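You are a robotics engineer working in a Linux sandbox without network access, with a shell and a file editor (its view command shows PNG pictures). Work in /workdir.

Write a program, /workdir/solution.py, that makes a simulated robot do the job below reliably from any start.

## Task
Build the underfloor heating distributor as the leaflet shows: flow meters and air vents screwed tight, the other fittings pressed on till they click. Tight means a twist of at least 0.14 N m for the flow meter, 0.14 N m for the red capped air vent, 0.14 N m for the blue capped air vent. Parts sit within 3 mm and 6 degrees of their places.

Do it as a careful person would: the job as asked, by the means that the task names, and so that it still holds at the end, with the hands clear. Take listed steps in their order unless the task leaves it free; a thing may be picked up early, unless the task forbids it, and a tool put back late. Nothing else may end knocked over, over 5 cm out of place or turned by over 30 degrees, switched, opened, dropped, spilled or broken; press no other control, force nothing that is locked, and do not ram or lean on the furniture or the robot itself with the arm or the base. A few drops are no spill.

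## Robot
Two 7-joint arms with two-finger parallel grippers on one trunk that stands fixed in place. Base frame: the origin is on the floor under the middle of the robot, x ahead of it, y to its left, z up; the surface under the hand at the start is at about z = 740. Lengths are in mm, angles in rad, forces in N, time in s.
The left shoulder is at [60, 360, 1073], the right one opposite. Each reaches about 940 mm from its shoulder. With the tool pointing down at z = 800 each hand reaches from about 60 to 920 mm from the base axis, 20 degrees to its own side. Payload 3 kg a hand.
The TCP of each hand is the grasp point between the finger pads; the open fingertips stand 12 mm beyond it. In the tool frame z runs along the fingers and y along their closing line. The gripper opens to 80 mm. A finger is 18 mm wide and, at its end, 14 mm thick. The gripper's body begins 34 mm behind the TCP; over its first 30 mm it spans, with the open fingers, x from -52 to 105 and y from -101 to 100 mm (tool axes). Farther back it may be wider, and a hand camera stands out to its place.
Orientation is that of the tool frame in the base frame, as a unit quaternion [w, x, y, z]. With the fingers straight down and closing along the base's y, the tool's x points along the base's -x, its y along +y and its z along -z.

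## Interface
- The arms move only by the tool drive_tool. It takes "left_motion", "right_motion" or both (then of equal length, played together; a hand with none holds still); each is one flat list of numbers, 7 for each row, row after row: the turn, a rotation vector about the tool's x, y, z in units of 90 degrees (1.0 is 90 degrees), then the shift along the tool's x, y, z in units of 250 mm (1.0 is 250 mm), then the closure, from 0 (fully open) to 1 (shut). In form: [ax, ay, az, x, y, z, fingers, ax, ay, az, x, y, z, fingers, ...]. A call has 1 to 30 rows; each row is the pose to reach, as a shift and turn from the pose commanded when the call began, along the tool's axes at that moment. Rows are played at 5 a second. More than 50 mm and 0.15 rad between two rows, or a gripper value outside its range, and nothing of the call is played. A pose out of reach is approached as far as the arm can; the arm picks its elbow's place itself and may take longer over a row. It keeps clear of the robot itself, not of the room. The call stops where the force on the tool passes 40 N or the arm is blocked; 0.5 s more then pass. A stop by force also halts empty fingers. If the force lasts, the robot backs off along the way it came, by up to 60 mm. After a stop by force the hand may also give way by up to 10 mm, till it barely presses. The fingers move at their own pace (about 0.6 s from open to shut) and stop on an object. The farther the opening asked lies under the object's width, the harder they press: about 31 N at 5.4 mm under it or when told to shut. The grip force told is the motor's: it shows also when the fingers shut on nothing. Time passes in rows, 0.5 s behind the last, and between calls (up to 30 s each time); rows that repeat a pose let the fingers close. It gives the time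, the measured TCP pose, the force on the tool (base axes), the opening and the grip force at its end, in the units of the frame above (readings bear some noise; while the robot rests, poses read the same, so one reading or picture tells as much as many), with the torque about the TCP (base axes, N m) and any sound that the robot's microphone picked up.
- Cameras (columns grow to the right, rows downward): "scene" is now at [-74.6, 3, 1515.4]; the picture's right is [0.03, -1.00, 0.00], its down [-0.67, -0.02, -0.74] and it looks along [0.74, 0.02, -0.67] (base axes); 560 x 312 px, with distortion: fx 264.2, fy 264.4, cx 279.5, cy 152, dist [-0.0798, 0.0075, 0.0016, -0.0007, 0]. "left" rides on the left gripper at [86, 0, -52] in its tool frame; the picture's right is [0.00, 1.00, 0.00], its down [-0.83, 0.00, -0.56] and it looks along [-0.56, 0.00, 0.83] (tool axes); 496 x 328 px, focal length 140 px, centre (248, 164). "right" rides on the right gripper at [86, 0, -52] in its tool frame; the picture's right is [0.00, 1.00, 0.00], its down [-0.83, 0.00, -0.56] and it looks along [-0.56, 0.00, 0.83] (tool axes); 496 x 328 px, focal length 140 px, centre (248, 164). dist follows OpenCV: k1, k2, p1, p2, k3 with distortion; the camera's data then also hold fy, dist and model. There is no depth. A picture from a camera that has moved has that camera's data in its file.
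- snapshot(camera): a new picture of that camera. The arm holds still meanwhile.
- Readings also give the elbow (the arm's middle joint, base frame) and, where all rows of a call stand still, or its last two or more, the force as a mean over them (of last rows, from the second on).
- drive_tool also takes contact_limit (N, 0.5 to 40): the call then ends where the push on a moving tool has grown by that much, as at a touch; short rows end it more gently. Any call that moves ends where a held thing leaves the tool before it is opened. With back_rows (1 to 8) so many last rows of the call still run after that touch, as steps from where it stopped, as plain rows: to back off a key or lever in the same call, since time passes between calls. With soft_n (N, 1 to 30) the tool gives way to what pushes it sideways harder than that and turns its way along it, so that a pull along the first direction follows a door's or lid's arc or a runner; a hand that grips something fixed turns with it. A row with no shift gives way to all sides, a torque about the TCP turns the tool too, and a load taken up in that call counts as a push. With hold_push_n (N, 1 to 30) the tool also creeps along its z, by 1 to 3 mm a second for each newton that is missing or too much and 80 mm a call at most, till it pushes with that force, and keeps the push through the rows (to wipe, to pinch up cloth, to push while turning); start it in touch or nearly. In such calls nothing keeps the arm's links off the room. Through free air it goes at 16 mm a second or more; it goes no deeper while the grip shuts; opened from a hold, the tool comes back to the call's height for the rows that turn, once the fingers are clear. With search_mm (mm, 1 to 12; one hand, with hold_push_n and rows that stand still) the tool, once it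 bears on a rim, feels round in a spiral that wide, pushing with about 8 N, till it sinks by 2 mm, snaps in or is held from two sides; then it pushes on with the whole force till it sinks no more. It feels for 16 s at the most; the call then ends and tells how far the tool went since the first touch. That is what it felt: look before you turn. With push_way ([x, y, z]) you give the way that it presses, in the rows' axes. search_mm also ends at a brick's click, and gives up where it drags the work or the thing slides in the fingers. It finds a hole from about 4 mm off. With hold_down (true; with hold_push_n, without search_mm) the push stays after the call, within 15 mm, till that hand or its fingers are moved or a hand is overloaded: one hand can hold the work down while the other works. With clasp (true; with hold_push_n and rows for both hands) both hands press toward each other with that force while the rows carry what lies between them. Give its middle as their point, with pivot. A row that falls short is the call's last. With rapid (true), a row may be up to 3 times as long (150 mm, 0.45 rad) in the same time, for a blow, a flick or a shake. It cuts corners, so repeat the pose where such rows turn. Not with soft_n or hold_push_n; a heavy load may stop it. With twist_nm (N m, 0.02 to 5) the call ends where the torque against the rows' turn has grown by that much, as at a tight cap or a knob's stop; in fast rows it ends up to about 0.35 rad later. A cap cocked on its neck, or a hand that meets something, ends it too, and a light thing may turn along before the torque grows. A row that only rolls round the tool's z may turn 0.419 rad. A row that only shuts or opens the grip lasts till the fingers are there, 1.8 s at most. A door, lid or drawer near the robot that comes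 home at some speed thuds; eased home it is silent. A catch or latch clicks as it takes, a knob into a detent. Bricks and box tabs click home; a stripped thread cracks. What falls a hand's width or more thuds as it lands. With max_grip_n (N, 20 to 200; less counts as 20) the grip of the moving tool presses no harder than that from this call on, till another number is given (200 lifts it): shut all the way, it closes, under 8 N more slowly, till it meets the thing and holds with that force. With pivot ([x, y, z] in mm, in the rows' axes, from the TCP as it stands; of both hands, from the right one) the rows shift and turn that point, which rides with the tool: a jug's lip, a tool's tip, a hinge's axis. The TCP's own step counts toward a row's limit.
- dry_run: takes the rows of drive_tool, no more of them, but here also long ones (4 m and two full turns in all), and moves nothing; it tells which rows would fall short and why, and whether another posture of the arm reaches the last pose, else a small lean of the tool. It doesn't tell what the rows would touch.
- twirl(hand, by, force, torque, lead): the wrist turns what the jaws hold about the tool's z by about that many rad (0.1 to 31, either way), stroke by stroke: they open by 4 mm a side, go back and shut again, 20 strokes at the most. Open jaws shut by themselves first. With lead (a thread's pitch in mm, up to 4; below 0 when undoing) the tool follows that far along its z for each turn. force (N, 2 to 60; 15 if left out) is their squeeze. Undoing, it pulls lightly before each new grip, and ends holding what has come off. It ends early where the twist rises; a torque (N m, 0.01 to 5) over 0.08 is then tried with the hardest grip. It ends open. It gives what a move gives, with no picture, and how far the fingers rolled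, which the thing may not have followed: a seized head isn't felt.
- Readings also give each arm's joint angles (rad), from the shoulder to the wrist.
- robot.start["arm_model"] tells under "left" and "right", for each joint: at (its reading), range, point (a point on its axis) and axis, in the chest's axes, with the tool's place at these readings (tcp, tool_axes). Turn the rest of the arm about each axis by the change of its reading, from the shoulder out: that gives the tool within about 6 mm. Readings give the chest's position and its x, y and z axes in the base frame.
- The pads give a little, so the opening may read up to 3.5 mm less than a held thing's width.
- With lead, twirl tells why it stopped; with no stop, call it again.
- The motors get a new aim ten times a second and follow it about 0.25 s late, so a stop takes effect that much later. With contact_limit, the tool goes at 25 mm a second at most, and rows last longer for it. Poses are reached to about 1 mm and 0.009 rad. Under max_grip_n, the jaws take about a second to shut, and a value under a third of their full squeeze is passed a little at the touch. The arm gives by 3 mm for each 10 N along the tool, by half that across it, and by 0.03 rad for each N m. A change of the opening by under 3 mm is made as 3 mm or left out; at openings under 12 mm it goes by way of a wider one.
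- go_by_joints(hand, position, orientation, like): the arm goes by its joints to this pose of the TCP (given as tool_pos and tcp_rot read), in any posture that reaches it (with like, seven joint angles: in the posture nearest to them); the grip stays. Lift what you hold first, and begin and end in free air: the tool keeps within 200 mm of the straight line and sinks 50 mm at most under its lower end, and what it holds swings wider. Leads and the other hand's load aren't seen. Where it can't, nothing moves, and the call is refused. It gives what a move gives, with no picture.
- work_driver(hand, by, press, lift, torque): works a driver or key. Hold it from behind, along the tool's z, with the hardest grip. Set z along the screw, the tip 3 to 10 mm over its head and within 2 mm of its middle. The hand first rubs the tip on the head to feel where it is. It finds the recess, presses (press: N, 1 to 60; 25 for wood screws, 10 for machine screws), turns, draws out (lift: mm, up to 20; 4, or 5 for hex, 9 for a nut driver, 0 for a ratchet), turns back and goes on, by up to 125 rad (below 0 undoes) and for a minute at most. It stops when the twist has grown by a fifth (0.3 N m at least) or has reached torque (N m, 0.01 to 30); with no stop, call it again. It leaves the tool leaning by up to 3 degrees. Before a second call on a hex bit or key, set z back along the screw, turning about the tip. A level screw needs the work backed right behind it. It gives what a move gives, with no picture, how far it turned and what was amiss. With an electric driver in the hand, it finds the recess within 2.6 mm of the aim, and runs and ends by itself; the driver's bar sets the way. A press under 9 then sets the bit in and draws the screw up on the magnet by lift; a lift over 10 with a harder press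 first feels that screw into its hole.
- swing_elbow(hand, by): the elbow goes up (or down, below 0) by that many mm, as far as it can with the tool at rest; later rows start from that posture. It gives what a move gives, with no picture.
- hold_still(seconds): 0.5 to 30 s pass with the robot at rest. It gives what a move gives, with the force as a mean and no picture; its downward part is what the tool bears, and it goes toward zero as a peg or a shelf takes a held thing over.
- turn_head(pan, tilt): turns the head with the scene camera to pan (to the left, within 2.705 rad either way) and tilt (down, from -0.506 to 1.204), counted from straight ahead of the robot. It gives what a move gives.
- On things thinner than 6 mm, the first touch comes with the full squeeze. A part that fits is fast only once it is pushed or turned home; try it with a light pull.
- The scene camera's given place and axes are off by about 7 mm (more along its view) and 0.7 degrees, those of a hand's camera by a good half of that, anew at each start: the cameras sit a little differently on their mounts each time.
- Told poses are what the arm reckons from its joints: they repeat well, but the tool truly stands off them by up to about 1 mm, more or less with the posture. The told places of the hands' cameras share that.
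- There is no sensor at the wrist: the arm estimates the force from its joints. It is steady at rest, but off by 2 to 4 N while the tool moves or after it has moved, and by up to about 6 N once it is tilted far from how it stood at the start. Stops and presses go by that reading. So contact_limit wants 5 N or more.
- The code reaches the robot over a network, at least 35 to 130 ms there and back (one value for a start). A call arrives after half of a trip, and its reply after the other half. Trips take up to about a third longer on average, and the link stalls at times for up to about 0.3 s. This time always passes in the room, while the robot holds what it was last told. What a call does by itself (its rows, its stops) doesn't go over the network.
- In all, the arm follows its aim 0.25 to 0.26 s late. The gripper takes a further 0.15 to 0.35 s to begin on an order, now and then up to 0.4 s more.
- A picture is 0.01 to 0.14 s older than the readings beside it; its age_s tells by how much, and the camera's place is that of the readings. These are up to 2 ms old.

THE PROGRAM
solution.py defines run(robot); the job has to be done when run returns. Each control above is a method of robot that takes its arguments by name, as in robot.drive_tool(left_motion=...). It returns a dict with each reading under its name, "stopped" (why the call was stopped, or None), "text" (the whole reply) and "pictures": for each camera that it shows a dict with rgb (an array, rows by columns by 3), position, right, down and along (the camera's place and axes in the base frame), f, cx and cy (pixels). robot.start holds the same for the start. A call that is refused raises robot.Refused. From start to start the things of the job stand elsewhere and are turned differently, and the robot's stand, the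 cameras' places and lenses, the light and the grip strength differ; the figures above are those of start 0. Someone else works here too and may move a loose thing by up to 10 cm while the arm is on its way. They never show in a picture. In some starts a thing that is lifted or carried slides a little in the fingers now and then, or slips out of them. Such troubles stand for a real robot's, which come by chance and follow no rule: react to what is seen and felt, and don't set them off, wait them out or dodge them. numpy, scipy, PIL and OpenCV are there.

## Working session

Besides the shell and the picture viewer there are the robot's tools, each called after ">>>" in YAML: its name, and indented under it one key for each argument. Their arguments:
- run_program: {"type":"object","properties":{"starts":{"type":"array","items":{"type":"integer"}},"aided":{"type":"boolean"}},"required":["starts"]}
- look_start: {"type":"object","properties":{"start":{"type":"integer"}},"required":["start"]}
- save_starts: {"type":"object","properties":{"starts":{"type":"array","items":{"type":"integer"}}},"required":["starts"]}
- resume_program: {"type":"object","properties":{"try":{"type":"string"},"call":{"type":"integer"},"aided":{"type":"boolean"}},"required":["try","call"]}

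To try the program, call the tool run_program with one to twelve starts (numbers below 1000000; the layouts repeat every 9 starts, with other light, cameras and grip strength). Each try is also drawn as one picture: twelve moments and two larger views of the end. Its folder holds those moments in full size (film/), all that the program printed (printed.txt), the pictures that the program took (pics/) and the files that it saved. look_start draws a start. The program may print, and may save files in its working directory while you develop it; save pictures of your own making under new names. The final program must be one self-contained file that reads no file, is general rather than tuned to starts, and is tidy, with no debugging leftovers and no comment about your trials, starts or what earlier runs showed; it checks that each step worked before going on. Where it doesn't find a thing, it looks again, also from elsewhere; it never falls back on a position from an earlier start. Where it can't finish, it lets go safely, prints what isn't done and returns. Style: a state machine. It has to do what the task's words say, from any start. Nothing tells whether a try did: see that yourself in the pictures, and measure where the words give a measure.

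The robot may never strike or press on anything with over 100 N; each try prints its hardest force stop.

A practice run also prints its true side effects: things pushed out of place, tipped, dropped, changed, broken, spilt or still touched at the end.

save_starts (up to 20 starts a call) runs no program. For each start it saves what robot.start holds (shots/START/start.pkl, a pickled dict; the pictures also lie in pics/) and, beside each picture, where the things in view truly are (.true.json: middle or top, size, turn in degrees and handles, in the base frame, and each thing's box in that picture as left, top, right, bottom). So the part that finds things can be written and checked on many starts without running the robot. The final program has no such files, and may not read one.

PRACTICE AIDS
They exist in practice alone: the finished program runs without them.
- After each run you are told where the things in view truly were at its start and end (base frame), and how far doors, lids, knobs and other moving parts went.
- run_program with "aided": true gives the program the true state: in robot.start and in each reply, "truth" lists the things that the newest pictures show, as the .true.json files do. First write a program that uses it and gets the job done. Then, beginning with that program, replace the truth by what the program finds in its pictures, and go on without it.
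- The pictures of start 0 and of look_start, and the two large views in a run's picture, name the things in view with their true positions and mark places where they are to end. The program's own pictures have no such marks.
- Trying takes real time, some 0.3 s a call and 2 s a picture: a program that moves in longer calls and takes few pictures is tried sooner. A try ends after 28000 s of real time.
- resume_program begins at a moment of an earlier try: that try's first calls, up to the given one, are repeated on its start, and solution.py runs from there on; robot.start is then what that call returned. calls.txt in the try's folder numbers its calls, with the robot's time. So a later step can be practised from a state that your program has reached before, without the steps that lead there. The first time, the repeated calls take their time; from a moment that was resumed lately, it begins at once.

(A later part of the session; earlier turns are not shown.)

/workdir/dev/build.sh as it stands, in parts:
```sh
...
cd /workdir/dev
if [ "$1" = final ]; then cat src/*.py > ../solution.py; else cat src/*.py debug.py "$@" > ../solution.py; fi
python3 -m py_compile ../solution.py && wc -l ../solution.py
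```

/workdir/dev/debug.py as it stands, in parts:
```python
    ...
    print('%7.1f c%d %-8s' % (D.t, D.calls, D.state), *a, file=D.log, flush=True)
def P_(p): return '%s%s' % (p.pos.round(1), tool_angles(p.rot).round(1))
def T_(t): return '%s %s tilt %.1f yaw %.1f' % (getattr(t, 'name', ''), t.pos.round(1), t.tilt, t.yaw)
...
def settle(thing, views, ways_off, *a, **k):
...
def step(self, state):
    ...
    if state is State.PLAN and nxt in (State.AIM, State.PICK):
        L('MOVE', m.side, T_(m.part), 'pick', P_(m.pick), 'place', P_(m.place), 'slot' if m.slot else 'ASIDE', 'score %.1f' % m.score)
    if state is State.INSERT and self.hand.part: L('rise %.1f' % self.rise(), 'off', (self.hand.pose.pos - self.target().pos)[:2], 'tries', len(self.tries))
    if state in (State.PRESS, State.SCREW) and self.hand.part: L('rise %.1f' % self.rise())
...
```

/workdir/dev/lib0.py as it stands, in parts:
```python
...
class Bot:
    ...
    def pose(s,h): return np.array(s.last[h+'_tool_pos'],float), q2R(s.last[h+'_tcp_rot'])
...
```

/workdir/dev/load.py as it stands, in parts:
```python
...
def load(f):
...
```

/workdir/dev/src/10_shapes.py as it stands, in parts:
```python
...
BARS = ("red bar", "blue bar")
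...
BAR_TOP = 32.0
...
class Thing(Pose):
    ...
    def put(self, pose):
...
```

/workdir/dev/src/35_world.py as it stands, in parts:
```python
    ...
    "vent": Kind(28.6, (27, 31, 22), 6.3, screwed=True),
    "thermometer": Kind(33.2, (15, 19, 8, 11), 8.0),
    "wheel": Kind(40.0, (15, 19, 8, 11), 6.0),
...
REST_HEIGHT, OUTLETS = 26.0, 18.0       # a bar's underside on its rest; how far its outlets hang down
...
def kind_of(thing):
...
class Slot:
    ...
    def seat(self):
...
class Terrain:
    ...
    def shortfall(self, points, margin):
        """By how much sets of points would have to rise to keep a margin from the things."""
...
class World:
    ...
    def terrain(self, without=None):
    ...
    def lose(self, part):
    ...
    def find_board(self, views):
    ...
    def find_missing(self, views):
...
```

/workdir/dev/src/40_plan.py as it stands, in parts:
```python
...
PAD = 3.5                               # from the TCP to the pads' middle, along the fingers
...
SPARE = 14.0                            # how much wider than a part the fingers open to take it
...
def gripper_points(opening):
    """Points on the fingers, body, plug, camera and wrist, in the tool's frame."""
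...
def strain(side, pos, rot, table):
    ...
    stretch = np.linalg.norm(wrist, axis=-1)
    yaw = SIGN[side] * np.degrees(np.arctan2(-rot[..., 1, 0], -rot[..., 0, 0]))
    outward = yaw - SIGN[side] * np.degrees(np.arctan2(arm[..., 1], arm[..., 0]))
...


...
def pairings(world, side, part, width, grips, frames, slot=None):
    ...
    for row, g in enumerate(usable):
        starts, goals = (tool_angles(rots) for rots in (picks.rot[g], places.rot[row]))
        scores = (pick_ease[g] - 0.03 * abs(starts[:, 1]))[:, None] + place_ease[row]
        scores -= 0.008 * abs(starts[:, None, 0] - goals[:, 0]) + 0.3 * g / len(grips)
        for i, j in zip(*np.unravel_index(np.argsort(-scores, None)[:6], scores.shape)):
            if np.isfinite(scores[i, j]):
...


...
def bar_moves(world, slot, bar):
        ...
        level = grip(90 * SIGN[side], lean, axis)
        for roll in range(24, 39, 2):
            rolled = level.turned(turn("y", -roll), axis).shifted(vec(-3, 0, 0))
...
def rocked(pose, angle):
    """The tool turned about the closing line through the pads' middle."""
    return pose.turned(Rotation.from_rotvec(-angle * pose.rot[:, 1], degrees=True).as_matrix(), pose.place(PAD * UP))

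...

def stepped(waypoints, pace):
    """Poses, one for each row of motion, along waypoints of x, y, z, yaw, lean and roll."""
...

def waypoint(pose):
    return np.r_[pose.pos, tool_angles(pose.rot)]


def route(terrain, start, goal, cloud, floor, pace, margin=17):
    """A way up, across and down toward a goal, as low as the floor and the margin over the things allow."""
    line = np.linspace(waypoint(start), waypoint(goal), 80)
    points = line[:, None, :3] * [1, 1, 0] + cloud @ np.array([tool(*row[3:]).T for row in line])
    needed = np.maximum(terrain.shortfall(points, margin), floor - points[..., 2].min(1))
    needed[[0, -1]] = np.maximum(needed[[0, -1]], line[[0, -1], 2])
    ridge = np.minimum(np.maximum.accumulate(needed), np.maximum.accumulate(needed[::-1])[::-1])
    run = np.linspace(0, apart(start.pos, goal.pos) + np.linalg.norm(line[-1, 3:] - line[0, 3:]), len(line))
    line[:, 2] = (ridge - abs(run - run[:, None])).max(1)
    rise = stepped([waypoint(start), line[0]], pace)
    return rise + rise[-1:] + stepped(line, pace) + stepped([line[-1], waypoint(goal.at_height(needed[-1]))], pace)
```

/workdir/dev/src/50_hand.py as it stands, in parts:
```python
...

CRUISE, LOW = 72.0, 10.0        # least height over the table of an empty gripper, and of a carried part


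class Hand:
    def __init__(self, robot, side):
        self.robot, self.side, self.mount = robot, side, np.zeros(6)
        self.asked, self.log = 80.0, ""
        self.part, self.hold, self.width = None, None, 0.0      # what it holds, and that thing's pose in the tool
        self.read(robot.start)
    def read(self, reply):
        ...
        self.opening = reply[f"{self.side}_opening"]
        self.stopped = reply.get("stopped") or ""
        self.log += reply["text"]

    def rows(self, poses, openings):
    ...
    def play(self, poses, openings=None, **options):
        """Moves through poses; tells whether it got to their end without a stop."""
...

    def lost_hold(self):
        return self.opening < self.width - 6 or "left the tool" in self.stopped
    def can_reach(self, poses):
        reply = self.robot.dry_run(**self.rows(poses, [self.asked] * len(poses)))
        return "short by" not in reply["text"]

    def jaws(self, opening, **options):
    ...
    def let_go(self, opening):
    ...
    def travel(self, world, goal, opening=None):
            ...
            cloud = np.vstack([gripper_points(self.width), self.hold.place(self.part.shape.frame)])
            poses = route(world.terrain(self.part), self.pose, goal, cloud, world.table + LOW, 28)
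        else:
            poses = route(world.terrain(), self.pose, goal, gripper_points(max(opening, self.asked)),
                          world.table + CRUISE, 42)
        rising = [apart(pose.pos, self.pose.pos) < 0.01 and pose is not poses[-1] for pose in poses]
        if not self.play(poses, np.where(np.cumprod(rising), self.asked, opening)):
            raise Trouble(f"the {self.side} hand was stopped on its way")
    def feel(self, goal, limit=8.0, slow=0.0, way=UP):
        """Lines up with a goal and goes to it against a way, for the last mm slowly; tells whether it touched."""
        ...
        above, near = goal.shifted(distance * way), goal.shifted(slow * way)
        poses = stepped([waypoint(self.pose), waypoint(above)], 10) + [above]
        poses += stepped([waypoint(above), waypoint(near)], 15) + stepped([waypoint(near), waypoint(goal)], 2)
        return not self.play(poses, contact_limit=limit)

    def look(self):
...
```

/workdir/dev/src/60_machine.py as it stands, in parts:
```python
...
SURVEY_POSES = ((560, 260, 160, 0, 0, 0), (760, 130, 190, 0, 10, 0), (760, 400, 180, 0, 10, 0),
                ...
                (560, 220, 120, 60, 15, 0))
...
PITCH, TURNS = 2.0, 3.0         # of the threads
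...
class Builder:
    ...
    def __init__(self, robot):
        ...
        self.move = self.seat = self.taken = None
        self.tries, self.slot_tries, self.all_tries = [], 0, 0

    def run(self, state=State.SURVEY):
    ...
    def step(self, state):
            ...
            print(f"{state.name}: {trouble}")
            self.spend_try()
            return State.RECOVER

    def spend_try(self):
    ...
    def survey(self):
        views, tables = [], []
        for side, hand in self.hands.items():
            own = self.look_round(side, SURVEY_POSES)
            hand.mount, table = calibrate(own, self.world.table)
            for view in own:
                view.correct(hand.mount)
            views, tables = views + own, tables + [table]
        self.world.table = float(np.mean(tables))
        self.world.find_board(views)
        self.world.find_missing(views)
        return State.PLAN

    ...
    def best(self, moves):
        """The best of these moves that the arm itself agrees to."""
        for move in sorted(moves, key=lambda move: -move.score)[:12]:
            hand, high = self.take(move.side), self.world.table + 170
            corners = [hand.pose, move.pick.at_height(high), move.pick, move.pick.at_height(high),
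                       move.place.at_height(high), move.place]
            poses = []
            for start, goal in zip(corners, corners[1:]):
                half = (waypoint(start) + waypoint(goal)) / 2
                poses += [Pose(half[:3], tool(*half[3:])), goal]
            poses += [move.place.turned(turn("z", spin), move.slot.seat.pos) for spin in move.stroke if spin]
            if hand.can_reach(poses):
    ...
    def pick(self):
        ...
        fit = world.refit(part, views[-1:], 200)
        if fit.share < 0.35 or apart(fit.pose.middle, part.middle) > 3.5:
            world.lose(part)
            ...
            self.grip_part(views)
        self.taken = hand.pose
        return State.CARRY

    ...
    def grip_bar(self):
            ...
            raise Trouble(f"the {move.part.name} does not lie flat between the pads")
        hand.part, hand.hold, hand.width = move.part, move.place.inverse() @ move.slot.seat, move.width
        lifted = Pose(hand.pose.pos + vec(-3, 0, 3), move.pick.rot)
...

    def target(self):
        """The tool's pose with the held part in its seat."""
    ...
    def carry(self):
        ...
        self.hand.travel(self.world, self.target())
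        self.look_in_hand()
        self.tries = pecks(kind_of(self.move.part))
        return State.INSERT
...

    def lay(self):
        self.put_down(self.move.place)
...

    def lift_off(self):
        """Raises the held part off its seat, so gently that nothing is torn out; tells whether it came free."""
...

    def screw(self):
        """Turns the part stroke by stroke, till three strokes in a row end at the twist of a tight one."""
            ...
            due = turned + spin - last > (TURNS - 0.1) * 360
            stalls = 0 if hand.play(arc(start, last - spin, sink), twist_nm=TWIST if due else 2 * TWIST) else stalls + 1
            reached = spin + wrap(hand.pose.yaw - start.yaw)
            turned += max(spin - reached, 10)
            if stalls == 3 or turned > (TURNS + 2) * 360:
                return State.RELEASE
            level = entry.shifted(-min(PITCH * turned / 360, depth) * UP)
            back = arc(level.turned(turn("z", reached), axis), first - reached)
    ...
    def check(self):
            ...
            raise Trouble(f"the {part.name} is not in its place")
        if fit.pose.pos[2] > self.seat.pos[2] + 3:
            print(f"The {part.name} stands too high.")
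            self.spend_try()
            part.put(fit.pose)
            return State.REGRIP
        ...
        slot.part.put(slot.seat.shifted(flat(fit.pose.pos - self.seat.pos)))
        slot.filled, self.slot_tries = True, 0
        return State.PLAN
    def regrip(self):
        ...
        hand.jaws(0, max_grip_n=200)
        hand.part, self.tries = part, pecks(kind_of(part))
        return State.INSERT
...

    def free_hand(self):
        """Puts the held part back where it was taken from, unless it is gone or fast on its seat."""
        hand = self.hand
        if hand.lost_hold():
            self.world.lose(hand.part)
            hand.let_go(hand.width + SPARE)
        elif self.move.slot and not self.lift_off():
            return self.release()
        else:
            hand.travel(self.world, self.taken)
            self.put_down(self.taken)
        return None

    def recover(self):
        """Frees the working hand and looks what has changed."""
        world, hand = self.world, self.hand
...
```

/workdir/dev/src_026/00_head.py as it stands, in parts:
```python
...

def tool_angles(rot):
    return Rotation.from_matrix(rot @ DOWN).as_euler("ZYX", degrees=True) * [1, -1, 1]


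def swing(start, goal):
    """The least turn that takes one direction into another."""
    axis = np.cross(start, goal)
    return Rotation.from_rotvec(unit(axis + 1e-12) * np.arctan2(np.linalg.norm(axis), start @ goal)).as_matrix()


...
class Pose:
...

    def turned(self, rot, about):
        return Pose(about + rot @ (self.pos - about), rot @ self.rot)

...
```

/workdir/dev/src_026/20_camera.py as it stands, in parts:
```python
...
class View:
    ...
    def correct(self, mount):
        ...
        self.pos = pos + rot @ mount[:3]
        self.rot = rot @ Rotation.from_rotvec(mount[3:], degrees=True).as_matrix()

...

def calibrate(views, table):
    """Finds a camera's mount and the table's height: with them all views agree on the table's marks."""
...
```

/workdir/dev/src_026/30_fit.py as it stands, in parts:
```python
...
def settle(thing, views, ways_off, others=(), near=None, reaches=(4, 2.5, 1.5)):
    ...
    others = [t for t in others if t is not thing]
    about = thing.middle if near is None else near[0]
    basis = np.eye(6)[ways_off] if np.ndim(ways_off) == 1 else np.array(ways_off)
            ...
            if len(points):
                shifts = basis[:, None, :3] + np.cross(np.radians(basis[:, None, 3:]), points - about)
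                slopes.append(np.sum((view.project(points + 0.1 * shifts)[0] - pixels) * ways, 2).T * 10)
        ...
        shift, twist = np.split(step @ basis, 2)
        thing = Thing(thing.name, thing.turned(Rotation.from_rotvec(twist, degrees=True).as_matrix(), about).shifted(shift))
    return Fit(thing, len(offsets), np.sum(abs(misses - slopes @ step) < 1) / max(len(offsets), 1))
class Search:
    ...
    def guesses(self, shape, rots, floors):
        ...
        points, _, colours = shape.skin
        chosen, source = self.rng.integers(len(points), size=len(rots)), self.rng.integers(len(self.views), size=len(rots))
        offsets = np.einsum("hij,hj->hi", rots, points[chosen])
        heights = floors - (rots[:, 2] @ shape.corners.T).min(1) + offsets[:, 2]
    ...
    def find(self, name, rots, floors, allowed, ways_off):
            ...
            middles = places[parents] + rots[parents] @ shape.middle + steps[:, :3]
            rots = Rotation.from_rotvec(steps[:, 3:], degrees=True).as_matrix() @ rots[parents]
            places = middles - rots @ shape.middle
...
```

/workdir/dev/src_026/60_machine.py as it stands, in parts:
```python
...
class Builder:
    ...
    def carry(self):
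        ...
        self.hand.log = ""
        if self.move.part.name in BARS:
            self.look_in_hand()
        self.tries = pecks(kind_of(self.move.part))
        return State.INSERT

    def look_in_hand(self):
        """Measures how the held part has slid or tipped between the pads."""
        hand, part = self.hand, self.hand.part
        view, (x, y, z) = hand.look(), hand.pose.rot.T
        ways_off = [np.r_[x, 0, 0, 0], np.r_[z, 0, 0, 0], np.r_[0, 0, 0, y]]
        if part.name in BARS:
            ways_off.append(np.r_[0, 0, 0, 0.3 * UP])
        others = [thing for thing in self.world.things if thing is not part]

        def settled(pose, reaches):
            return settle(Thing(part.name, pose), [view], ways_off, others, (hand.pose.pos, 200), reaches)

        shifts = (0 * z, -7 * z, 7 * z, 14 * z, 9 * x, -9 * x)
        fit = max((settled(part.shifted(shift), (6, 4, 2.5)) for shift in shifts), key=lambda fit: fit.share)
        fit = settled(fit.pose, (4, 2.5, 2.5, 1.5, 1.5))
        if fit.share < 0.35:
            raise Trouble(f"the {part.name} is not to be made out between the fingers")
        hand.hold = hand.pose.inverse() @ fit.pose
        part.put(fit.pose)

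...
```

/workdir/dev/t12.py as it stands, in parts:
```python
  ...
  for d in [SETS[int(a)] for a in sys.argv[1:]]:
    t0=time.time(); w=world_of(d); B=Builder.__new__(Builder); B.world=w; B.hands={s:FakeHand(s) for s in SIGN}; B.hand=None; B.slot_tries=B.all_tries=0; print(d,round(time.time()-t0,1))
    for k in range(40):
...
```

```bash
cd /workdir/runs; grep -n "out of reach\|short by" 02[67]_*/log.txt | sed 's/  */ /g' | cut -c1-420 | head -40; python3 -c "import scipy,numpy,cv2;print(scipy.__version__,numpy.__version__,cv2.__version__)"
```

```text
026_start2/log.txt:269: 279.3 c150 AIM drive l 17 [803.8 12.6 871.6] [ 79.4 -18.7 -0.2] o 60.0 F [-0.8, 0.9, 0.6] Tz 0.18 ['left hand out of reach, approached as far as the arm can: row 4 (row 4: the arm is stretched; short by 4.0 mm and 0.052 rad)']
026_start2/log.txt:271: 281.1 c152 AIM drive l 15 [803.4 14.6 871.8] [ 78.4 -18.2 -0.1] o 60.0 F [-0.1, 1.3, 0.9] Tz -0.04 ['left hand out of reach, approached as far as the arm can: row 3 (row 3: the arm is stretched; short by 3.0 mm and 0.105 rad)']
026_start4/log.txt:214: 246.4 c129 AIM drive l 17 [804.4 11.8 871.5] [ 80.6 -17.9 -0.1] o 60.0 F [1.1, 0.6, -0.3] Tz 0.19 ['left hand out of reach, approached as far as the arm can: row 4 (row 4: the arm is stretched; short by 4.0 mm and 0.052 rad)']
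026_start4/log.txt:216: 247.6 c131 AIM drive l 15 [803.8 12.7 872. ] [ 79.6 -18. -0.1] o 60.0 F [1.2, 0.2, 0.1] Tz 0.21 ['left hand out of reach, approached as far as the arm can: row 3 (row 3: the arm is stretched; short by 4.0 mm and 0.105 rad)']
027_start11/log.txt:790: 985.5 c436 PLAN dry_run right hand would fall short: row 11, 12 (row 11: joint 2, 7 at its end (1 is at the shoulder); short by 0.0 mm and 1.902 rad; another posture of the arm reaches the last pose)
027_start11/log.txt:791: 985.5 c437 PLAN dry_run right hand would fall short: row 11, 12 (row 11: joint 2, 7 at its end (1 is at the shoulder); short by 0.0 mm and 1.902 rad; another posture of the arm reaches the last pose)
027_start13/log.txt:212: 245.1 c127 AIM drive l 17 [802.9 17.1 871.4] [ 77.4 -17.9 -0.1] o 60.1 F [0.4, -0.7, -1.6] Tz 0.05 ['left hand out of reach, approached as far as the arm can: row 5 (row 5: the arm is stretched; short by 7.0 mm and 0.122 rad)']
027_start13/log.txt:214: 246.5 c129 AIM drive l 15 [801.9 19. 871.9] [ 75.9 -17.5 -0.2] o 60.1 F [-0.3, -1.3, -1.9] Tz 0.04 ['left hand out of reach, approached as far as the arm can: row 3 (row 3: the arm is stretched; short by 2.0 mm and 0.087 rad)']
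027_start13/log.txt:1213: 1533.3 c642 PLAN dry_run right hand would fall short: row 11, 12 (row 11: joint 2, 7 at its end (1 is at the shoulder); short by 0.0 mm and 1.92 rad; another posture of the arm reaches the last pose)
027_start13/log.txt:1214: 1533.3 c643 PLAN dry_run right hand would fall short: row 11, 12 (row 11: joint 2, 7 at its end (1 is at the shoulder); short by 0.0 mm and 1.92 rad; another posture of the arm reaches the last pose)
027_start13/log.txt:1215: 1533.3 c644 PLAN dry_run right hand would fall short: row 11, 12 (row 11: joint 2, 7 at its end (1 is at the shoulder); short by 1.0 mm and 1.902 rad; another posture of the arm reaches the last pose)
027_start13/log.txt:1216: 1533.3 c645 PLAN dry_run right hand would fall short: row 11, 12 (row 11: joint 2, 7 at its end (1 is at the shoulder); short by 0.0 mm and 1.92 rad; another posture of the arm reaches the last pose)
027_start13/log.txt:1565: 2005.9 c857 PICK drive l 16 [ 627.5 -132.9 859.8] [-66.2 24.8 -0.1] o 47.7 F [-1.0, -2.2, -1.3] Tz 0.0 ['left hand out of reach, approached as far as the arm can: row 11 (row 11: joint 1, 2 at its end (1 is at the shoulder); short by 29.0 mm and 0.017 rad']
027_start13/log.txt:1567: 2006.9 c859 PICK drive l 23 {'contact_limit': 8.0} [ 627.3 -133.1 859.9] [-66.2 24.8 -0.1] o 47.7 F [-0.9, -2.2, -1.3] Tz 0.0 ['left hand out of reach, approached as far as the arm can: row 1 (row 1: joint 1, 2 at its end (1 is at the shoulder); short by 10.0 mm and 0.0 rad)']
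027_start13/log.txt:1593: 2037.2 c875 PICK drive l 15 [ 624.8 -135. 861.4] [-67.5 25.4 0.1] o 47.7 F [-0.2, -2.7, -0.9] Tz 0.1 ['left hand out of reach, approached as far as the arm can: row 10 (row 10: joint 1, 2 at its end (1 is at the shoulder); short by 11.0 mm and 0.0 rad)']
027_start13/log.txt:1595: 2038.0 c877 PICK drive l 23 {'contact_limit': 8.0} [ 624.1 -135.3 861.5] [-67.5 25.4 0.1] o 47.7 F [0.2, -2.2, -0.7] Tz 0.07 ['left hand out of reach, approached as far as the arm can: row 1 (row 1: joint 1, 2 at its end (1 is at the shoulder); short by 9.0 mm and 0.0 rad)']
027_start13/log.txt:1621: 2066.5 c893 PICK drive l 16 [ 626.4 -133.2 859.9] [-70.8 25. -0.1] o 47.7 F [-0.5, -1.9, -1.1] Tz 0.17 ['left hand out of reach, approached as far as the arm can: row 11 (row 11: joint 1, 2 at its end (1 is at the shoulder); short by 30.0 mm and 0.0 rad)']
027_start13/log.txt:1623: 2067.3 c895 PICK drive l 23 {'contact_limit': 8.0} [ 626.3 -134.2 860.3] [-70.3 25. -0. ] o 47.7 F [-0.6, -1.5, -1.0] Tz 0.19 ['left hand out of reach, approached as far as the arm can: row 1 (row 1: joint 1, 2 at its end (1 is at the shoulder); short by 10.0 mm and 0.0 rad)']
027_start13/log.txt:1649: 2095.5 c911 PICK drive l 16 [ 627.5 -131.3 860.6] [-72.3 25. -0.4] o 47.7 F [-0.8, -1.6, -0.5] Tz 0.07 ['left hand out of reach, approached as far as the arm can: row 11 (row 11: joint 1 at its end (1 is at the shoulder); short by 31.0 mm and 0.0 rad)']
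027_start13/log.txt:1651: 2096.4 c913 PICK drive l 23 {'contact_limit': 8.0} [ 627.5 -132.5 861.1] [-72.2 25.1 -0.5] o 47.7 F [-0.3, -1.1, -1.5] Tz 0.08 ['left hand out of reach, approached as far as the arm can: row 1 (row 1: joint 1, 2 at its end (1 is at the shoulder); short by 9.0 mm and 0.0 rad)']
027_start14/log.txt:707: 852.6 c394 PLAN dry_run right hand would fall short: row 11, 12 (row 11: joint 7 at its end (1 is at the shoulder); short by 0.0 mm and 1.885 rad; another posture of the arm reaches the last pose)
027_start14/log.txt:708: 852.6 c395 PLAN dry_run right hand would fall short: row 11, 12 (row 11: joint 7 at its end (1 is at the shoulder); short by 0.0 mm and 1.885 rad; another posture of the arm reaches the last pose)
027_start14/log.txt:709: 852.6 c396 PLAN dry_run right hand would fall short: row 11, 12 (row 11: joint 2, 7 at its end (1 is at the shoulder); short by 1.0 mm and 1.868 rad; another posture of the arm reaches the last pose)
027_start15/log.txt:457: 505.4 c231 INSERT drive l 15 {'contact_limit': 8.0} [805.7 61.6 882.9] [ 0.2 -1.1 0. ] o 19.0 F [-0.4, 0.8, -2.4] Tz 0.01 ['left hand out of reach, approached as far as the arm can: row 4 (row 4: the arm is stretched; short by 4.0 mm and 0.035 rad)']
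027_start15/log.txt:468: 506.9 c233 INSERT drive l 14 {'contact_limit': 8.0} [803.8 62.4 883. ] [ 0.2 -1.7 0.1] o 19.0 F [-0.1, 0.0, -2.5] Tz 0.1 ['left hand out of reach, approached as far as the arm can: row 3 (row 3: the arm is stretched; short by 4.0 mm and 0.017 rad)']
027_start15/log.txt:479: 508.4 c235 INSERT drive l 14 {'contact_limit': 8.0} [803.8 62.5 882.8] [ 0.2 -1.8 0.1] o 19.0 F [-0.2, 0.0, -2.5] Tz 0.11 ['left hand out of reach, approached as far as the arm can: row 1 (row 1: the arm is stretched; short by 3.0 mm and 0.017 rad)']
027_start15/log.txt:490: 510.1 c237 INSERT drive l 14 {'contact_limit': 8.0} [802.6 64.4 882. ] [ 0.1 -2.4 -0.3] o 19.0 F [-0.5, -1.4, -1.3] Tz 0.02 ['left hand out of reach, approached as far as the arm can: row 3 (row 3: the arm is stretched; short by 4.0 mm and 0.017 rad)']
027_start15/log.txt:501: 511.2 c239 INSERT drive l 14 {'contact_limit': 8.0} [802.8 64. 882.5] [ 0.1 -2.3 -0.3] o 19.0 F [-1.1, 0.7, -0.7] Tz 0.19 ['left hand out of reach, approached as far as the arm can: row 1 (row 1: the arm is stretched; short by 4.0 mm and 0.0 rad)']
027_start15/log.txt:512: 512.4 c241 INSERT drive l 14 {'contact_limit': 8.0} [802.1 64.3 882. ] [ 0.1 -2.5 -0.3] o 19.0 F [-0.7, -0.2, -1.4] Tz 0.13 ['left hand out of reach, approached as far as the arm can: row 1 (row 1: the arm is stretched; short by 5.0 mm and 0.017 rad)']
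027_start15/log.txt:523: 513.5 c243 INSERT drive l 14 {'contact_limit': 8.0} [801.9 64.4 881.7] [ 0.2 -2.4 0. ] o 19.0 F [0.1, -0.8, -1.4] Tz 0.07 ['left hand out of reach, approached as far as the arm can: row 1 (row 1: the arm is stretched; short by 7.0 mm and 0.017 rad)']
027_start15/log.txt:534: 514.6 c245 INSERT drive l 14 {'contact_limit': 8.0} [801.4 63.9 881.8] [ 0.1 -2.4 0. ] o 19.0 F [-0.5, -1.3, -1.3] Tz 0.02 ['left hand out of reach, approached as far as the arm can: row 1 (row 1: the arm is stretched; short by 8.0 mm and 0.017 rad)']
027_start15/log.txt:545: 515.8 c247 INSERT drive l 14 {'contact_limit': 8.0} [801.4 63.9 881.7] [ 0.1 -2.4 0. ] o 19.0 F [-0.6, -1.4, -1.2] Tz 0.01 ['left hand out of reach, approached as far as the arm can: row 1 (row 1: the arm is stretched; short by 7.0 mm and 0.0 rad)']
027_start15/log.txt:556: 516.9 c249 INSERT drive l 14 {'contact_limit': 8.0} [801.5 65.1 881.5] [ 0.1 -2.4 0. ] o 19.0 F [-0.6, -0.6, -1.2] Tz 0.0 ['left hand out of reach, approached as far as the arm can: row 1 (row 1: the arm is stretched; short by 5.0 mm and 0.0 rad)']
027_start15/log.txt:567: 518.0 c251 INSERT drive l 14 {'contact_limit': 8.0} [801.3 64.1 882.6] [ 0.1 -2.5 0. ] o 19.0 F [-1.3, -0.6, -1.4] Tz 0.01 ['left hand out of reach, approached as far as the arm can: row 1 (row 1: the arm is stretched; short by 4.0 mm and 0.0 rad)']
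027_start18/log.txt:209: 253.7 c129 FIND drive l 25 [803.2 26.5 889.1] [ 73.8 -19.4 -0.4] o 80.0 F [0.8, 1.0, 1.5] Tz 0.0 ['left hand out of reach, approached as far as the arm can: row 5 (row 5: the arm is stretched; short by 3.0 mm and 0.052 rad)']
027_start19/log.txt:725: 888.8 c405 PLAN dry_run right hand would fall short: row 11, 12 (row 11: joint 7 at its end (1 is at the shoulder); short by 0.0 mm and 1.85 rad; another posture of the arm reaches the last pose)
027_start19/log.txt:726: 888.8 c406 PLAN dry_run right hand would fall short: row 11, 12 (row 11: joint 7 at its end (1 is at the shoulder); short by 0.0 mm and 1.85 rad; another posture of the arm reaches the last pose)
1.16.1 2.3.5 4.12.0
```

```bash
cd /workdir/dev; cp -r src src_027; python3 - <<'E'
import re
def sub(fn,a,b,n=1):
    s=open(fn).read(); assert s.count(a)>=1,(fn,a); assert n==0 or s.count(a)==n,(fn,a,s.count(a)); open(fn,'w').write(s.replace(a,b))
H,C,F,W,P,A,M=['src/%s.py'%x for x in ('00_head','20_camera','30_fit','35_world','40_plan','50_hand','60_machine')]
sub(H,'''def tool_angles(rot):
    return Rotation.from_matrix(rot @ DOWN).as_euler("ZYX", degrees=True) * [1, -1, 1]


def swing(start, goal):
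    """The least turn that takes one direction into another."""
    axis = np.cross(start, goal)
    return Rotation.from_rotvec(unit(axis + 1e-12) * np.arctan2(np.linalg.norm(axis), start @ goal)).as_matrix()
''','''def heading(rots):
    """The yaw of tools: where their cameras look."""
    return np.degrees(np.arctan2(-rots[..., 1, 0], -rots[..., 0, 0]))


def about(axes):
    """Turns about these axes, by as many degrees as they are long."""
    return Rotation.from_rotvec(axes, degrees=True).as_matrix()


def between(rot, other):
    return float(np.degrees(Rotation.from_matrix(rot.T @ other).magnitude()))


def swing(start, goal):
    """The least turn that takes one direction into another."""
    axis = np.cross(start, goal)
    return about(unit(axis + 1e-12) * np.degrees(np.arctan2(np.linalg.norm(axis), start @ goal)))
''')
sub(H,'''    def turned(self, rot, about):
        return Pose(about + rot @ (self.pos - about), rot @ self.rot)''','''    def turned(self, rot, pivot):
        return Pose(pivot + rot @ (self.pos - pivot), rot @ self.rot)''')
sub(C,'rot @ Rotation.from_rotvec(mount[3:], degrees=True).as_matrix()','rot @ about(mount[3:])')
s=open(C).read(); s=s[:s.index('def calibrate(')]+'''def calibrate(views, table, rough):
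    """The mount with which a camera's views agree on the table's marks; in the rough pass, also the table's height."""
    middle = np.mean([view.pos for view in views], 0).round()
    xs, ys = np.meshgrid(middle[0] + np.arange(-220, 280), middle[1] + np.arange(-300, 320), indexing="ij")
    rows = table_marks(views, np.dstack([xs, ys, np.full(xs.shape, table)]), 12 if rough else 4)
    if len(rows) < 60:
        raise Trouble("too few marks on the table to calibrate a camera")
    marks, weights = np.unique(rows[:, 0], return_inverse=True)[1], rows[:, 4]

    def scatter(values):
        places = np.zeros((len(rows), 3))
        for k, view in enumerate(views):
            view.correct(values[:6])
            places[rows[:, 1] == k] = view.meet(rows[rows[:, 1] == k, 2:4], table + values[6:].sum())
        means = np.c_[[np.bincount(marks, places[:, k] * weights ** 2) for k in (0, 1)]].T
        means /= np.bincount(marks, weights ** 2)[:, None]
        return ((places[:, :2] - means[marks]) * weights[:, None]).ravel()

    best = least_squares(scatter, np.zeros(7 if rough else 6), loss="cauchy", f_scale=0.7).x
    if np.median(np.abs(scatter(best))) > 1:
        raise Trouble("the views of the table do not agree")
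    return best[:6], table + best[6:].sum()
'''; open(C,'w').write(s)
sub(F,'''    about = thing.middle if near is None else near[0]''','''    pivot = thing.middle if near is None else near[0]''')
sub(F,'points - about)','points - pivot)')
sub(F,'thing.turned(Rotation.from_rotvec(twist, degrees=True).as_matrix(), about).shifted(shift))','thing.turned(about(twist), pivot).shifted(shift))')
sub(F,'Rotation.from_rotvec(steps[:, 3:], degrees=True).as_matrix() @','about(steps[:, 3:]) @')
sub(F,'''        chosen, source = self.rng.integers(len(points), size=len(rots)), self.rng.integers(len(self.views), size=len(rots))
''','''        chosen, source = (self.rng.integers(count, size=len(rots)) for count in (len(points), len(self.views)))
''')
sub(W,'(15, 19, 8, 11), 8.0)','(15, 19, 8, 11), 7.4)')
sub(P,'''    yaw = SIGN[side] * np.degrees(np.arctan2(-rot[..., 1, 0], -rot[..., 0, 0]))''','''    yaw = SIGN[side] * heading(rot)''')
sub(P,'''        starts, goals = (tool_angles(rots) for rots in (picks.rot[g], places.rot[row]))
        scores = (pick_ease[g] - 0.03 * abs(starts[:, 1]))[:, None] + place_ease[row]
        scores -= 0.008 * abs(starts[:, None, 0] - goals[:, 0]) + 0.3 * g / len(grips)
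''','''        leans = np.degrees(np.arccos(np.clip(-picks.rot[g, :, 2, 2], -1, 1)))
        scores = (pick_ease[g] - 0.03 * leans)[:, None] + place_ease[row]
        scores -= 0.008 * abs(heading(picks.rot[g])[:, None] - heading(places.rot[row])) + 0.3 * g / len(grips)
''')
sub(P,'range(24, 39, 2)','range(24, 43, 2)')
sub(P,'pose.turned(Rotation.from_rotvec(-angle * pose.rot[:, 1], degrees=True).as_matrix(), pose.place(PAD * UP))','pose.turned(about(-angle * pose.rot[:, 1]), pose.place(PAD * UP))')
s=open(P).read(); s=s[:s.index('def stepped(')]+'''def waypoint(pose):
    """A tool's pose as x, y, z, its yaw, and its tilt about the base's x and y."""
    tilt = swing(-UP, pose.rot[:, 2])
    return np.r_[pose.pos, heading(tilt.T @ pose.rot), Rotation.from_matrix(tilt).as_rotvec(degrees=True)[:2]]


def posed(row):
    return Pose(row[:3], about(flat(row[4:])) @ tool(row[3]))


def stepped(poses, pace):
    """The rows of a motion through some poses."""
    waypoints = np.array([waypoint(pose) for pose in poses])
    steps = np.diff(waypoints, axis=0)
    costs = np.max([np.linalg.norm(steps[:, :3], axis=1) / pace, -steps[:, 2] / 15,
                    np.hypot(abs(steps[:, 3]), np.linalg.norm(steps[:, 4:], axis=1)) / 6.5], 0)
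    total = np.r_[0, np.cumsum(costs + 1e-6)]
    marks = np.linspace(0, total[-1], int(np.ceil(total[-1])) + 1)[1:]
    return [posed(row) for row in np.transpose([np.interp(marks, total, column) for column in waypoints.T])]


def route(terrain, start, goal, cloud, floor, pace, margin):
    """A way up, across and down toward a goal, as low as the floor and the margin over the things allow."""
    ends = np.array([waypoint(start), waypoint(goal)])
    line = [posed(row) for row in np.linspace(*ends, 80)]
    points = np.array([pose.at_height(0).place(cloud) for pose in line])
    needed = np.maximum(terrain.shortfall(points, margin), floor - points[..., 2].min(1))
    needed[[0, -1]] = np.maximum(needed[[0, -1]], ends[:, 2])
    ridge = np.minimum(np.maximum.accumulate(needed), np.maximum.accumulate(needed[::-1])[::-1])
    run = np.linspace(0, apart(*ends) + np.linalg.norm(ends[1, 3:] - ends[0, 3:]), len(line))
    line = [pose.at_height(z) for pose, z in zip(line, (ridge - abs(run - run[:, None])).max(1))]
    rise = stepped([start, line[0]], pace)
    return rise + rise[-1:] + stepped(line, pace) + stepped([line[-1], goal.at_height(needed[-1])], pace)
'''; open(P,'w').write(s)
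sub(A,'''        self.stopped = reply.get("stopped") or ""
        self.log += reply["text"]
''','''        self.stopped, self.text = reply.get("stopped") or "", reply["text"]
        self.clicked = "snap" in self.text or self.clicked and "pop" not in self.text
''')
sub(A,'''        self.asked, self.log = 80.0, ""
''','''        self.asked, self.clicked = 80.0, False                  # the opening; whether a part was heard to go home
''')
sub(A,'''    def lost_hold(self):''','''    def reach(self, poses, openings=None, **options):
        """Like play, for motions that are of no use where the arm falls short of their end."""
        ended = self.play(poses, openings, **options)
        if ended and "out of reach" in self.text:
            if np.linalg.norm(self.pose.pos - poses[-1].pos) > 4 or between(self.pose.rot, poses[-1].rot) > 3:
                raise Trouble(f"the {self.side} arm falls short")
        return ended

    def lost_hold(self):''')
sub(A,'''        reply = self.robot.dry_run(**self.rows(poses, [self.asked] * len(poses)))
        return "short by" not in reply["text"]
''','''        try:
            return "short by" not in self.robot.dry_run(**self.rows(poses, [self.asked] * len(poses)))["text"]
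        except self.robot.Refused:
            return False
''')
sub(A,'''            poses = route(world.terrain(self.part), self.pose, goal, cloud, world.table + LOW, 28)
        else:
            poses = route(world.terrain(), self.pose, goal, gripper_points(max(opening, self.asked)),
                          world.table + CRUISE, 42)
''','''            margin = 2 * MARGIN if self.part.name in BARS else MARGIN
            poses = route(world.terrain(self.part), self.pose, goal, cloud, world.table + LOW, 28, margin)
        else:
            cloud = gripper_points(max(opening, self.asked))
            poses = route(world.terrain(), self.pose, goal, cloud, world.table + CRUISE, 42, MARGIN)
''')
sub(A,'if not self.play(poses, np.where(','if not self.reach(poses, np.where(')
sub(A,'''CRUISE, LOW = 72.0, 10.0        # least height over the table of an empty gripper, and of a carried part
''','''CRUISE, LOW = 72.0, 10.0        # least height over the table of an empty gripper, and of a carried part
MARGIN = 17                     # kept from all things on the way
''')
sub(A,'''        poses = stepped([waypoint(self.pose), waypoint(above)], 10) + [above]
        poses += stepped([waypoint(above), waypoint(near)], 15) + stepped([waypoint(near), waypoint(goal)], 2)
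        return not self.play(poses, contact_limit=limit)
''','''        poses = stepped([self.pose, above], 10) + [above] + stepped([above, near], 15) + stepped([near, goal], 2)
        return not self.reach(poses, contact_limit=limit)
''')
sub(M,'''        views, tables = [], []
        for side, hand in self.hands.items():
            own = self.look_round(side, SURVEY_POSES)
            hand.mount, table = calibrate(own, self.world.table)
            for view in own:
                view.correct(hand.mount)
            views, tables = views + own, tables + [table]
        self.world.table = float(np.mean(tables))
        self.world.find_board(views)
        self.world.find_missing(views)
''','''        world, views = self.world, {side: self.look_round(side, SURVEY_POSES) for side in SIGN}
        world.table = float(np.mean([TABLE] + [calibrate(views[side], TABLE, rough=True)[1] for side in SIGN]))
        for side, hand in self.hands.items():
            hand.mount, _ = calibrate(views[side], world.table, rough=False)
        world.find_board(views["left"] + views["right"])
        world.find_missing(views["left"] + views["right"])
''')
sub(M,'''        for move in sorted(moves, key=lambda move: -move.score)[:12]:
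''','''        def blame(move):
            return sum(move.side == other.side and move.part is other.part
                       and between(move.pick.rot, other.pick.rot) < 25 for other in self.failed)

        for move in sorted(moves, key=lambda move: 2 * blame(move) - move.score)[:12]:
''')
sub(M,'''            corners = [hand.pose, move.pick.at_height(high), move.pick, move.pick.at_height(high),
                       move.place.at_height(high), move.place]
            poses = []
            for start, goal in zip(corners, corners[1:]):
                half = (waypoint(start) + waypoint(goal)) / 2
                poses += [Pose(half[:3], tool(*half[3:])), goal]
''','''            over_pick, over_place = move.pick.at_height(high), move.place.at_height(high)
            corners = [hand.pose, over_pick, move.pick, over_pick, over_place, move.place]
            poses = []
            for start, goal in zip(corners, corners[1:]):
                poses += [posed((waypoint(start) + waypoint(goal)) / 2), goal]
''')
sub(M,'''        self.tries, self.slot_tries, self.all_tries = [], 0, 0
''','''        self.home = False           # whether the part at work has clicked, or is tight
        self.pecks, self.failed, self.slot_tries, self.all_tries = [], [], 0, 0
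''')
sub(M,'''            self.spend_try()
            return State.RECOVER
''','''            self.failed += [self.move] if self.move else []
            self.spend_try()
            return State.RECOVER
''')
sub(M,'if fit.share < 0.35 or apart(fit.pose.middle, part.middle) > 3.5:','if fit.share < 0.15 or apart(fit.pose.middle, part.middle) > 3.5:')
sub(M,'''        self.taken = hand.pose
''','''        self.taken, self.home, hand.clicked = hand.pose, False, False
''')
s=open(M).read()
a=s.index('        hand.part, hand.hold, hand.width = move.part, move.place.inverse()'); b=s.index('    def target(self)')
s=s[:a]+'''        held = hand.pose @ move.place.inverse() @ move.slot.seat        # it now stands on one edge on its rest
        axis = self.world.table + REST_HEIGHT + BAR_TOP / 2 * (abs(held.rot[2, 0]) + held.rot[2, 2]) - 1
        held = held.shifted(hand.pose.rot[:, 2] * (axis - held.place(BAR_TOP / 2 * UP)[2]) / hand.pose.rot[2, 2])
        hand.part, hand.hold, hand.width = move.part, hand.pose.inverse() @ held, move.width
        hand.play(stepped([hand.pose, Pose(hand.pose.pos + vec(-3, 0, 3), move.pick.rot)], 5))

'''+s[b:]
a=s.index('        self.look_in_hand()\n        self.tries'); b=s.index('    def lay(self)')
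s=s[:a]+'''        if self.move.part.name in BARS:
            self.measure_bar()
        self.pecks = pecks(kind_of(self.move.part))
        return State.INSERT

    def measure_bar(self):
        """Looks how the bar lies between the pads."""
        hand, bar = self.hand, self.hand.part
        view, (x, y, z) = hand.look(), hand.pose.rot.T
        ways_off = [np.r_[x, 0, 0, 0], np.r_[z, 0, 0, 0], np.r_[0, 0, 0, y], np.r_[0, 0, 0, 0.3 * UP]]
        others = [thing for thing in self.world.things if thing is not bar]

        def settled(pose, reaches):
            return settle(Thing(bar.name, pose), [view], ways_off, others, (hand.pose.pos, 200), reaches)

        shifts = (0 * z, -7 * z, 7 * z, 14 * z, 9 * x, -9 * x)
        fit = max((settled(bar.shifted(shift), (6, 4, 2.5)) for shift in shifts), key=lambda fit: fit.share)
        fit = settled(fit.pose, (4, 2.5, 2.5, 1.5, 1.5))
        if fit.share < 0.35:
            raise Trouble(f"the {bar.name} is not to be made out between the fingers")
        hand.hold = hand.pose.inverse() @ fit.pose
        bar.put(fit.pose)

'''+s[b:]
a=s.index('    def lift_off(self)'); b=s.index('    def screw(self)')
s=s[:a]+'''    def at_seat(self):
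        return self.move.slot is not None and apart(self.move.part.pos, self.seat.pos) < 10

    def lift_off(self):
        """Raises the held part off its seat, so gently that nothing is torn out; tells whether it came free."""
        hand, start, part = self.hand, self.hand.pose, self.move.part
        way = max(kind_of(part).rim + 3 - self.rise(), 2.5)
        if part.name in BARS:
            return hand.play(stepped([start, start.shifted(way * UP)], 5))
        ended = hand.play(stepped([start, start.shifted(way * UP)], 1.2), contact_limit=8)
        return ended or hand.pose.pos[2] > start.pos[2] + 2.5

    def insert(self):
        """Lowers the part onto its seat; where it stands on a rim, the next try is a little to the side."""
        hand, part, kind = self.hand, self.move.part, kind_of(self.move.part)
        fasten = State.RELEASE if part.name in BARS else State.SCREW if kind.screwed else State.PRESS
        if self.rise() < kind.rim + 3 and not self.lift_off():
            return fasten
        if not self.pecks:
            raise Trouble(f"the {part.name} does not go into its place")
        shift, yaw = self.pecks.pop(0)
        goal = self.target().turned(turn("z", yaw), self.seat.pos).shifted(shift)
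        touched = hand.feel(goal.shifted(-6 * UP), slow=kind.rim + 10)
        if hand.clicked or touched and -3 < self.rise() < kind.entered:
            self.home = part.name in BARS
            return fasten
        if not 0 < self.rise() < kind.rim + 2.5:
            if part.name not in BARS:
                raise Trouble(f"the {part.name} does not sit in the fingers as it was taken")
            self.spend_try()
            self.lift_off()
            self.measure_bar()
        return State.INSERT

    def press(self):
        """Presses the part till it clicks; if it does not, it is rocked about its foot in case it has jammed."""
        hand, start = self.hand, self.hand.pose
        for force, angle in ((28, 0), (34, 0), (32, 5), (32, -5)):
            if not hand.clicked:
                goal = start.turned(about(angle * unit(flat(start.rot[:, 1]))), self.seat.pos)
                hand.feel(goal.shifted(-26 * UP), force, slow=26)
        self.home = hand.clicked
        if not self.home and self.lift_off():
            raise Trouble(f"the {self.move.part.name} does not click")
        return State.RELEASE

'''+s[b:]
s=s.replace('''            stalls = 0 if hand.play(arc(start, last - spin, sink), twist_nm=TWIST if due else 2 * TWIST) else stalls + 1
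''','''            free = hand.play(arc(start, last - spin, sink), twist_nm=TWIST if due else 2 * TWIST)
            stalls = 0 if free else stalls + 1
''').replace('''            if stalls == 3 or turned > (TURNS + 2) * 360:
''','''            if stalls == 3 or turned > (TURNS + 2) * 360:
                self.home = True
''')
s=s.replace('''        if fit.pose.pos[2] > self.seat.pos[2] + 3:
            print(f"The {part.name} stands too high.")
            self.spend_try()
''','''        if fit.pose.pos[2] > self.seat.pos[2] + 3 or not self.home:
            print(f"The {part.name} is not home yet.")
            self.spend_try()
''').replace("slot.filled, self.slot_tries = True, 0","slot.filled, self.slot_tries, self.failed = True, 0, []")
s=s.replace("hand.part, self.tries = part, pecks(kind_of(part))","hand.part, self.pecks = part, pecks(kind_of(part))")
a=s.index('    def free_hand(self)'); b=s.index('    def recover(self)')
s=s[:a]+'''    def free_hand(self):
        """Puts the held part back where it was taken from; tells whether it was left on its seat instead."""
        hand = self.hand
        if self.at_seat() and (hand.lost_hold() or not self.lift_off()):
            self.release()
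            return True
        if hand.lost_hold():
            self.world.lose(hand.part)
            hand.let_go(hand.width + SPARE)
        else:
            hand.travel(self.world, self.taken)
            self.put_down(self.taken)
        return False

'''+s[b:]
open(M,'w').write(s)
D='debug.py'
sub(D,"def P_(p)",'''def tool_angles(rot):
    import warnings; warnings.simplefilter('ignore'); return Rotation.from_matrix(rot @ DOWN).as_euler("ZYX", degrees=True) * [1, -1, 1]
def P_(p)''')
sub(D,"len(self.tries)","len(self.pecks)")
sub(D,"'score %.1f' % m.score)","'score %.1f' % m.score, 'joints', getattr(D, 'last', {}).get(m.side + '_joint angles'))")
sub('load.py',"SETS=",'''def tool_angles(rot):
    import warnings; warnings.simplefilter('ignore'); return Rotation.from_matrix(rot @ DOWN).as_euler("ZYX", degrees=True) * [1, -1, 1]
SETS=''')
sub('t12.py',"B.slot_tries=B.all_tries=0;","B.slot_tries=B.all_tries=0; B.failed=[];")
E
grep -n "tool_angles\|waypoint(\|\.log\|self.tries\|look_in_hand" src/*.py; python3 -c "
import pickle;d=pickle.load(open('/workdir/shots/0/start.pkl','rb'));print([k for k in d]);print(d['text'][:300])"; grep -h "heard" ../runs/02[67]*/log.txt | grep -o "heard[^']*'" | sort | uniq -c; ls /workdir/runs/027_start12/
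```

```text
src/20_camera.py:45:        rgb = np.log(self.rgb + np.float32(4))
src/20_camera.py:98:    grain = cv2.GaussianBlur(np.log(blue), (0, 0), 1.3) - cv2.GaussianBlur(np.log(blue), (0, 0), 6)
src/40_plan.py:233:def waypoint(pose):
src/40_plan.py:245:    waypoints = np.array([waypoint(pose) for pose in poses])
src/40_plan.py:256:    ends = np.array([waypoint(start), waypoint(goal)])
src/60_machine.py:204:                poses += [posed((waypoint(start) + waypoint(goal)) / 2), goal]
['stopped', 'text', 'time', 'left_tool_pos', 'left_tcp_rot', 'left_wrist_force', 'left_ft_torque', 'left_opening', 'left_finger_force', 'left_joint angles', 'left_elbow', 'right_tool_pos', 'right_tcp_rot', 'right_wrist_force', 'right_ft_torque', 'right_opening', 'right_finger_force', 'right_joint angles', 'right_elbow', 'chest position', 'chest axes', 'head pan, tilt', 'pictures', 'arm_model']
time: 0.0
left_tool_pos: [562.9, 254.5, 1127.1]
left_tcp_rot: [0.0, 0.0, 1.0, 0.0]
left_wrist_force: [0.0, 0.0, 0.0]
left_ft_torque: [0.0, 0.0, 0.0]
left_opening: 80.0
left_finger_force: 0.0
left_joint angles: [0.101, -0.14, 0.101, 2.082, 0.016, 1.197, 0.195]
left_elbow: [97.0, 347.9, 1397.0]
right_
      1 heard: pop, pop'
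      1 heard: pop, pop, pop'
     92 heard: snap'
001_survey.pk
002_survey.pk
003_survey.pk
004_survey.pk
005_survey.pk
006_survey.pk
007_survey.pk
008_survey.pk
009_survey.pk
010_survey.pk
011_survey.pk
012_survey.pk
013_survey.pk
014_survey.pk
015_survey.pk
016_survey.pk
017_survey.pk
018_survey.pk
019_survey.pk
020_survey.pk
021_pick.pk
022_pick.pk
023_lay.pk
024_pick.pk
025_pick.pk
026_lay.pk
027_pick.pk
028_pick.pk
029_lay.pk
030_pick.pk
031_pick.pk
032_lay.pk
calls.txt
film
film.png
log.txt
pics
plan_0042.pk
plan_0054.pk
plan_0065.pk
plan_0077.pk
plan_0088.pk
printed.txt
solution.py
```

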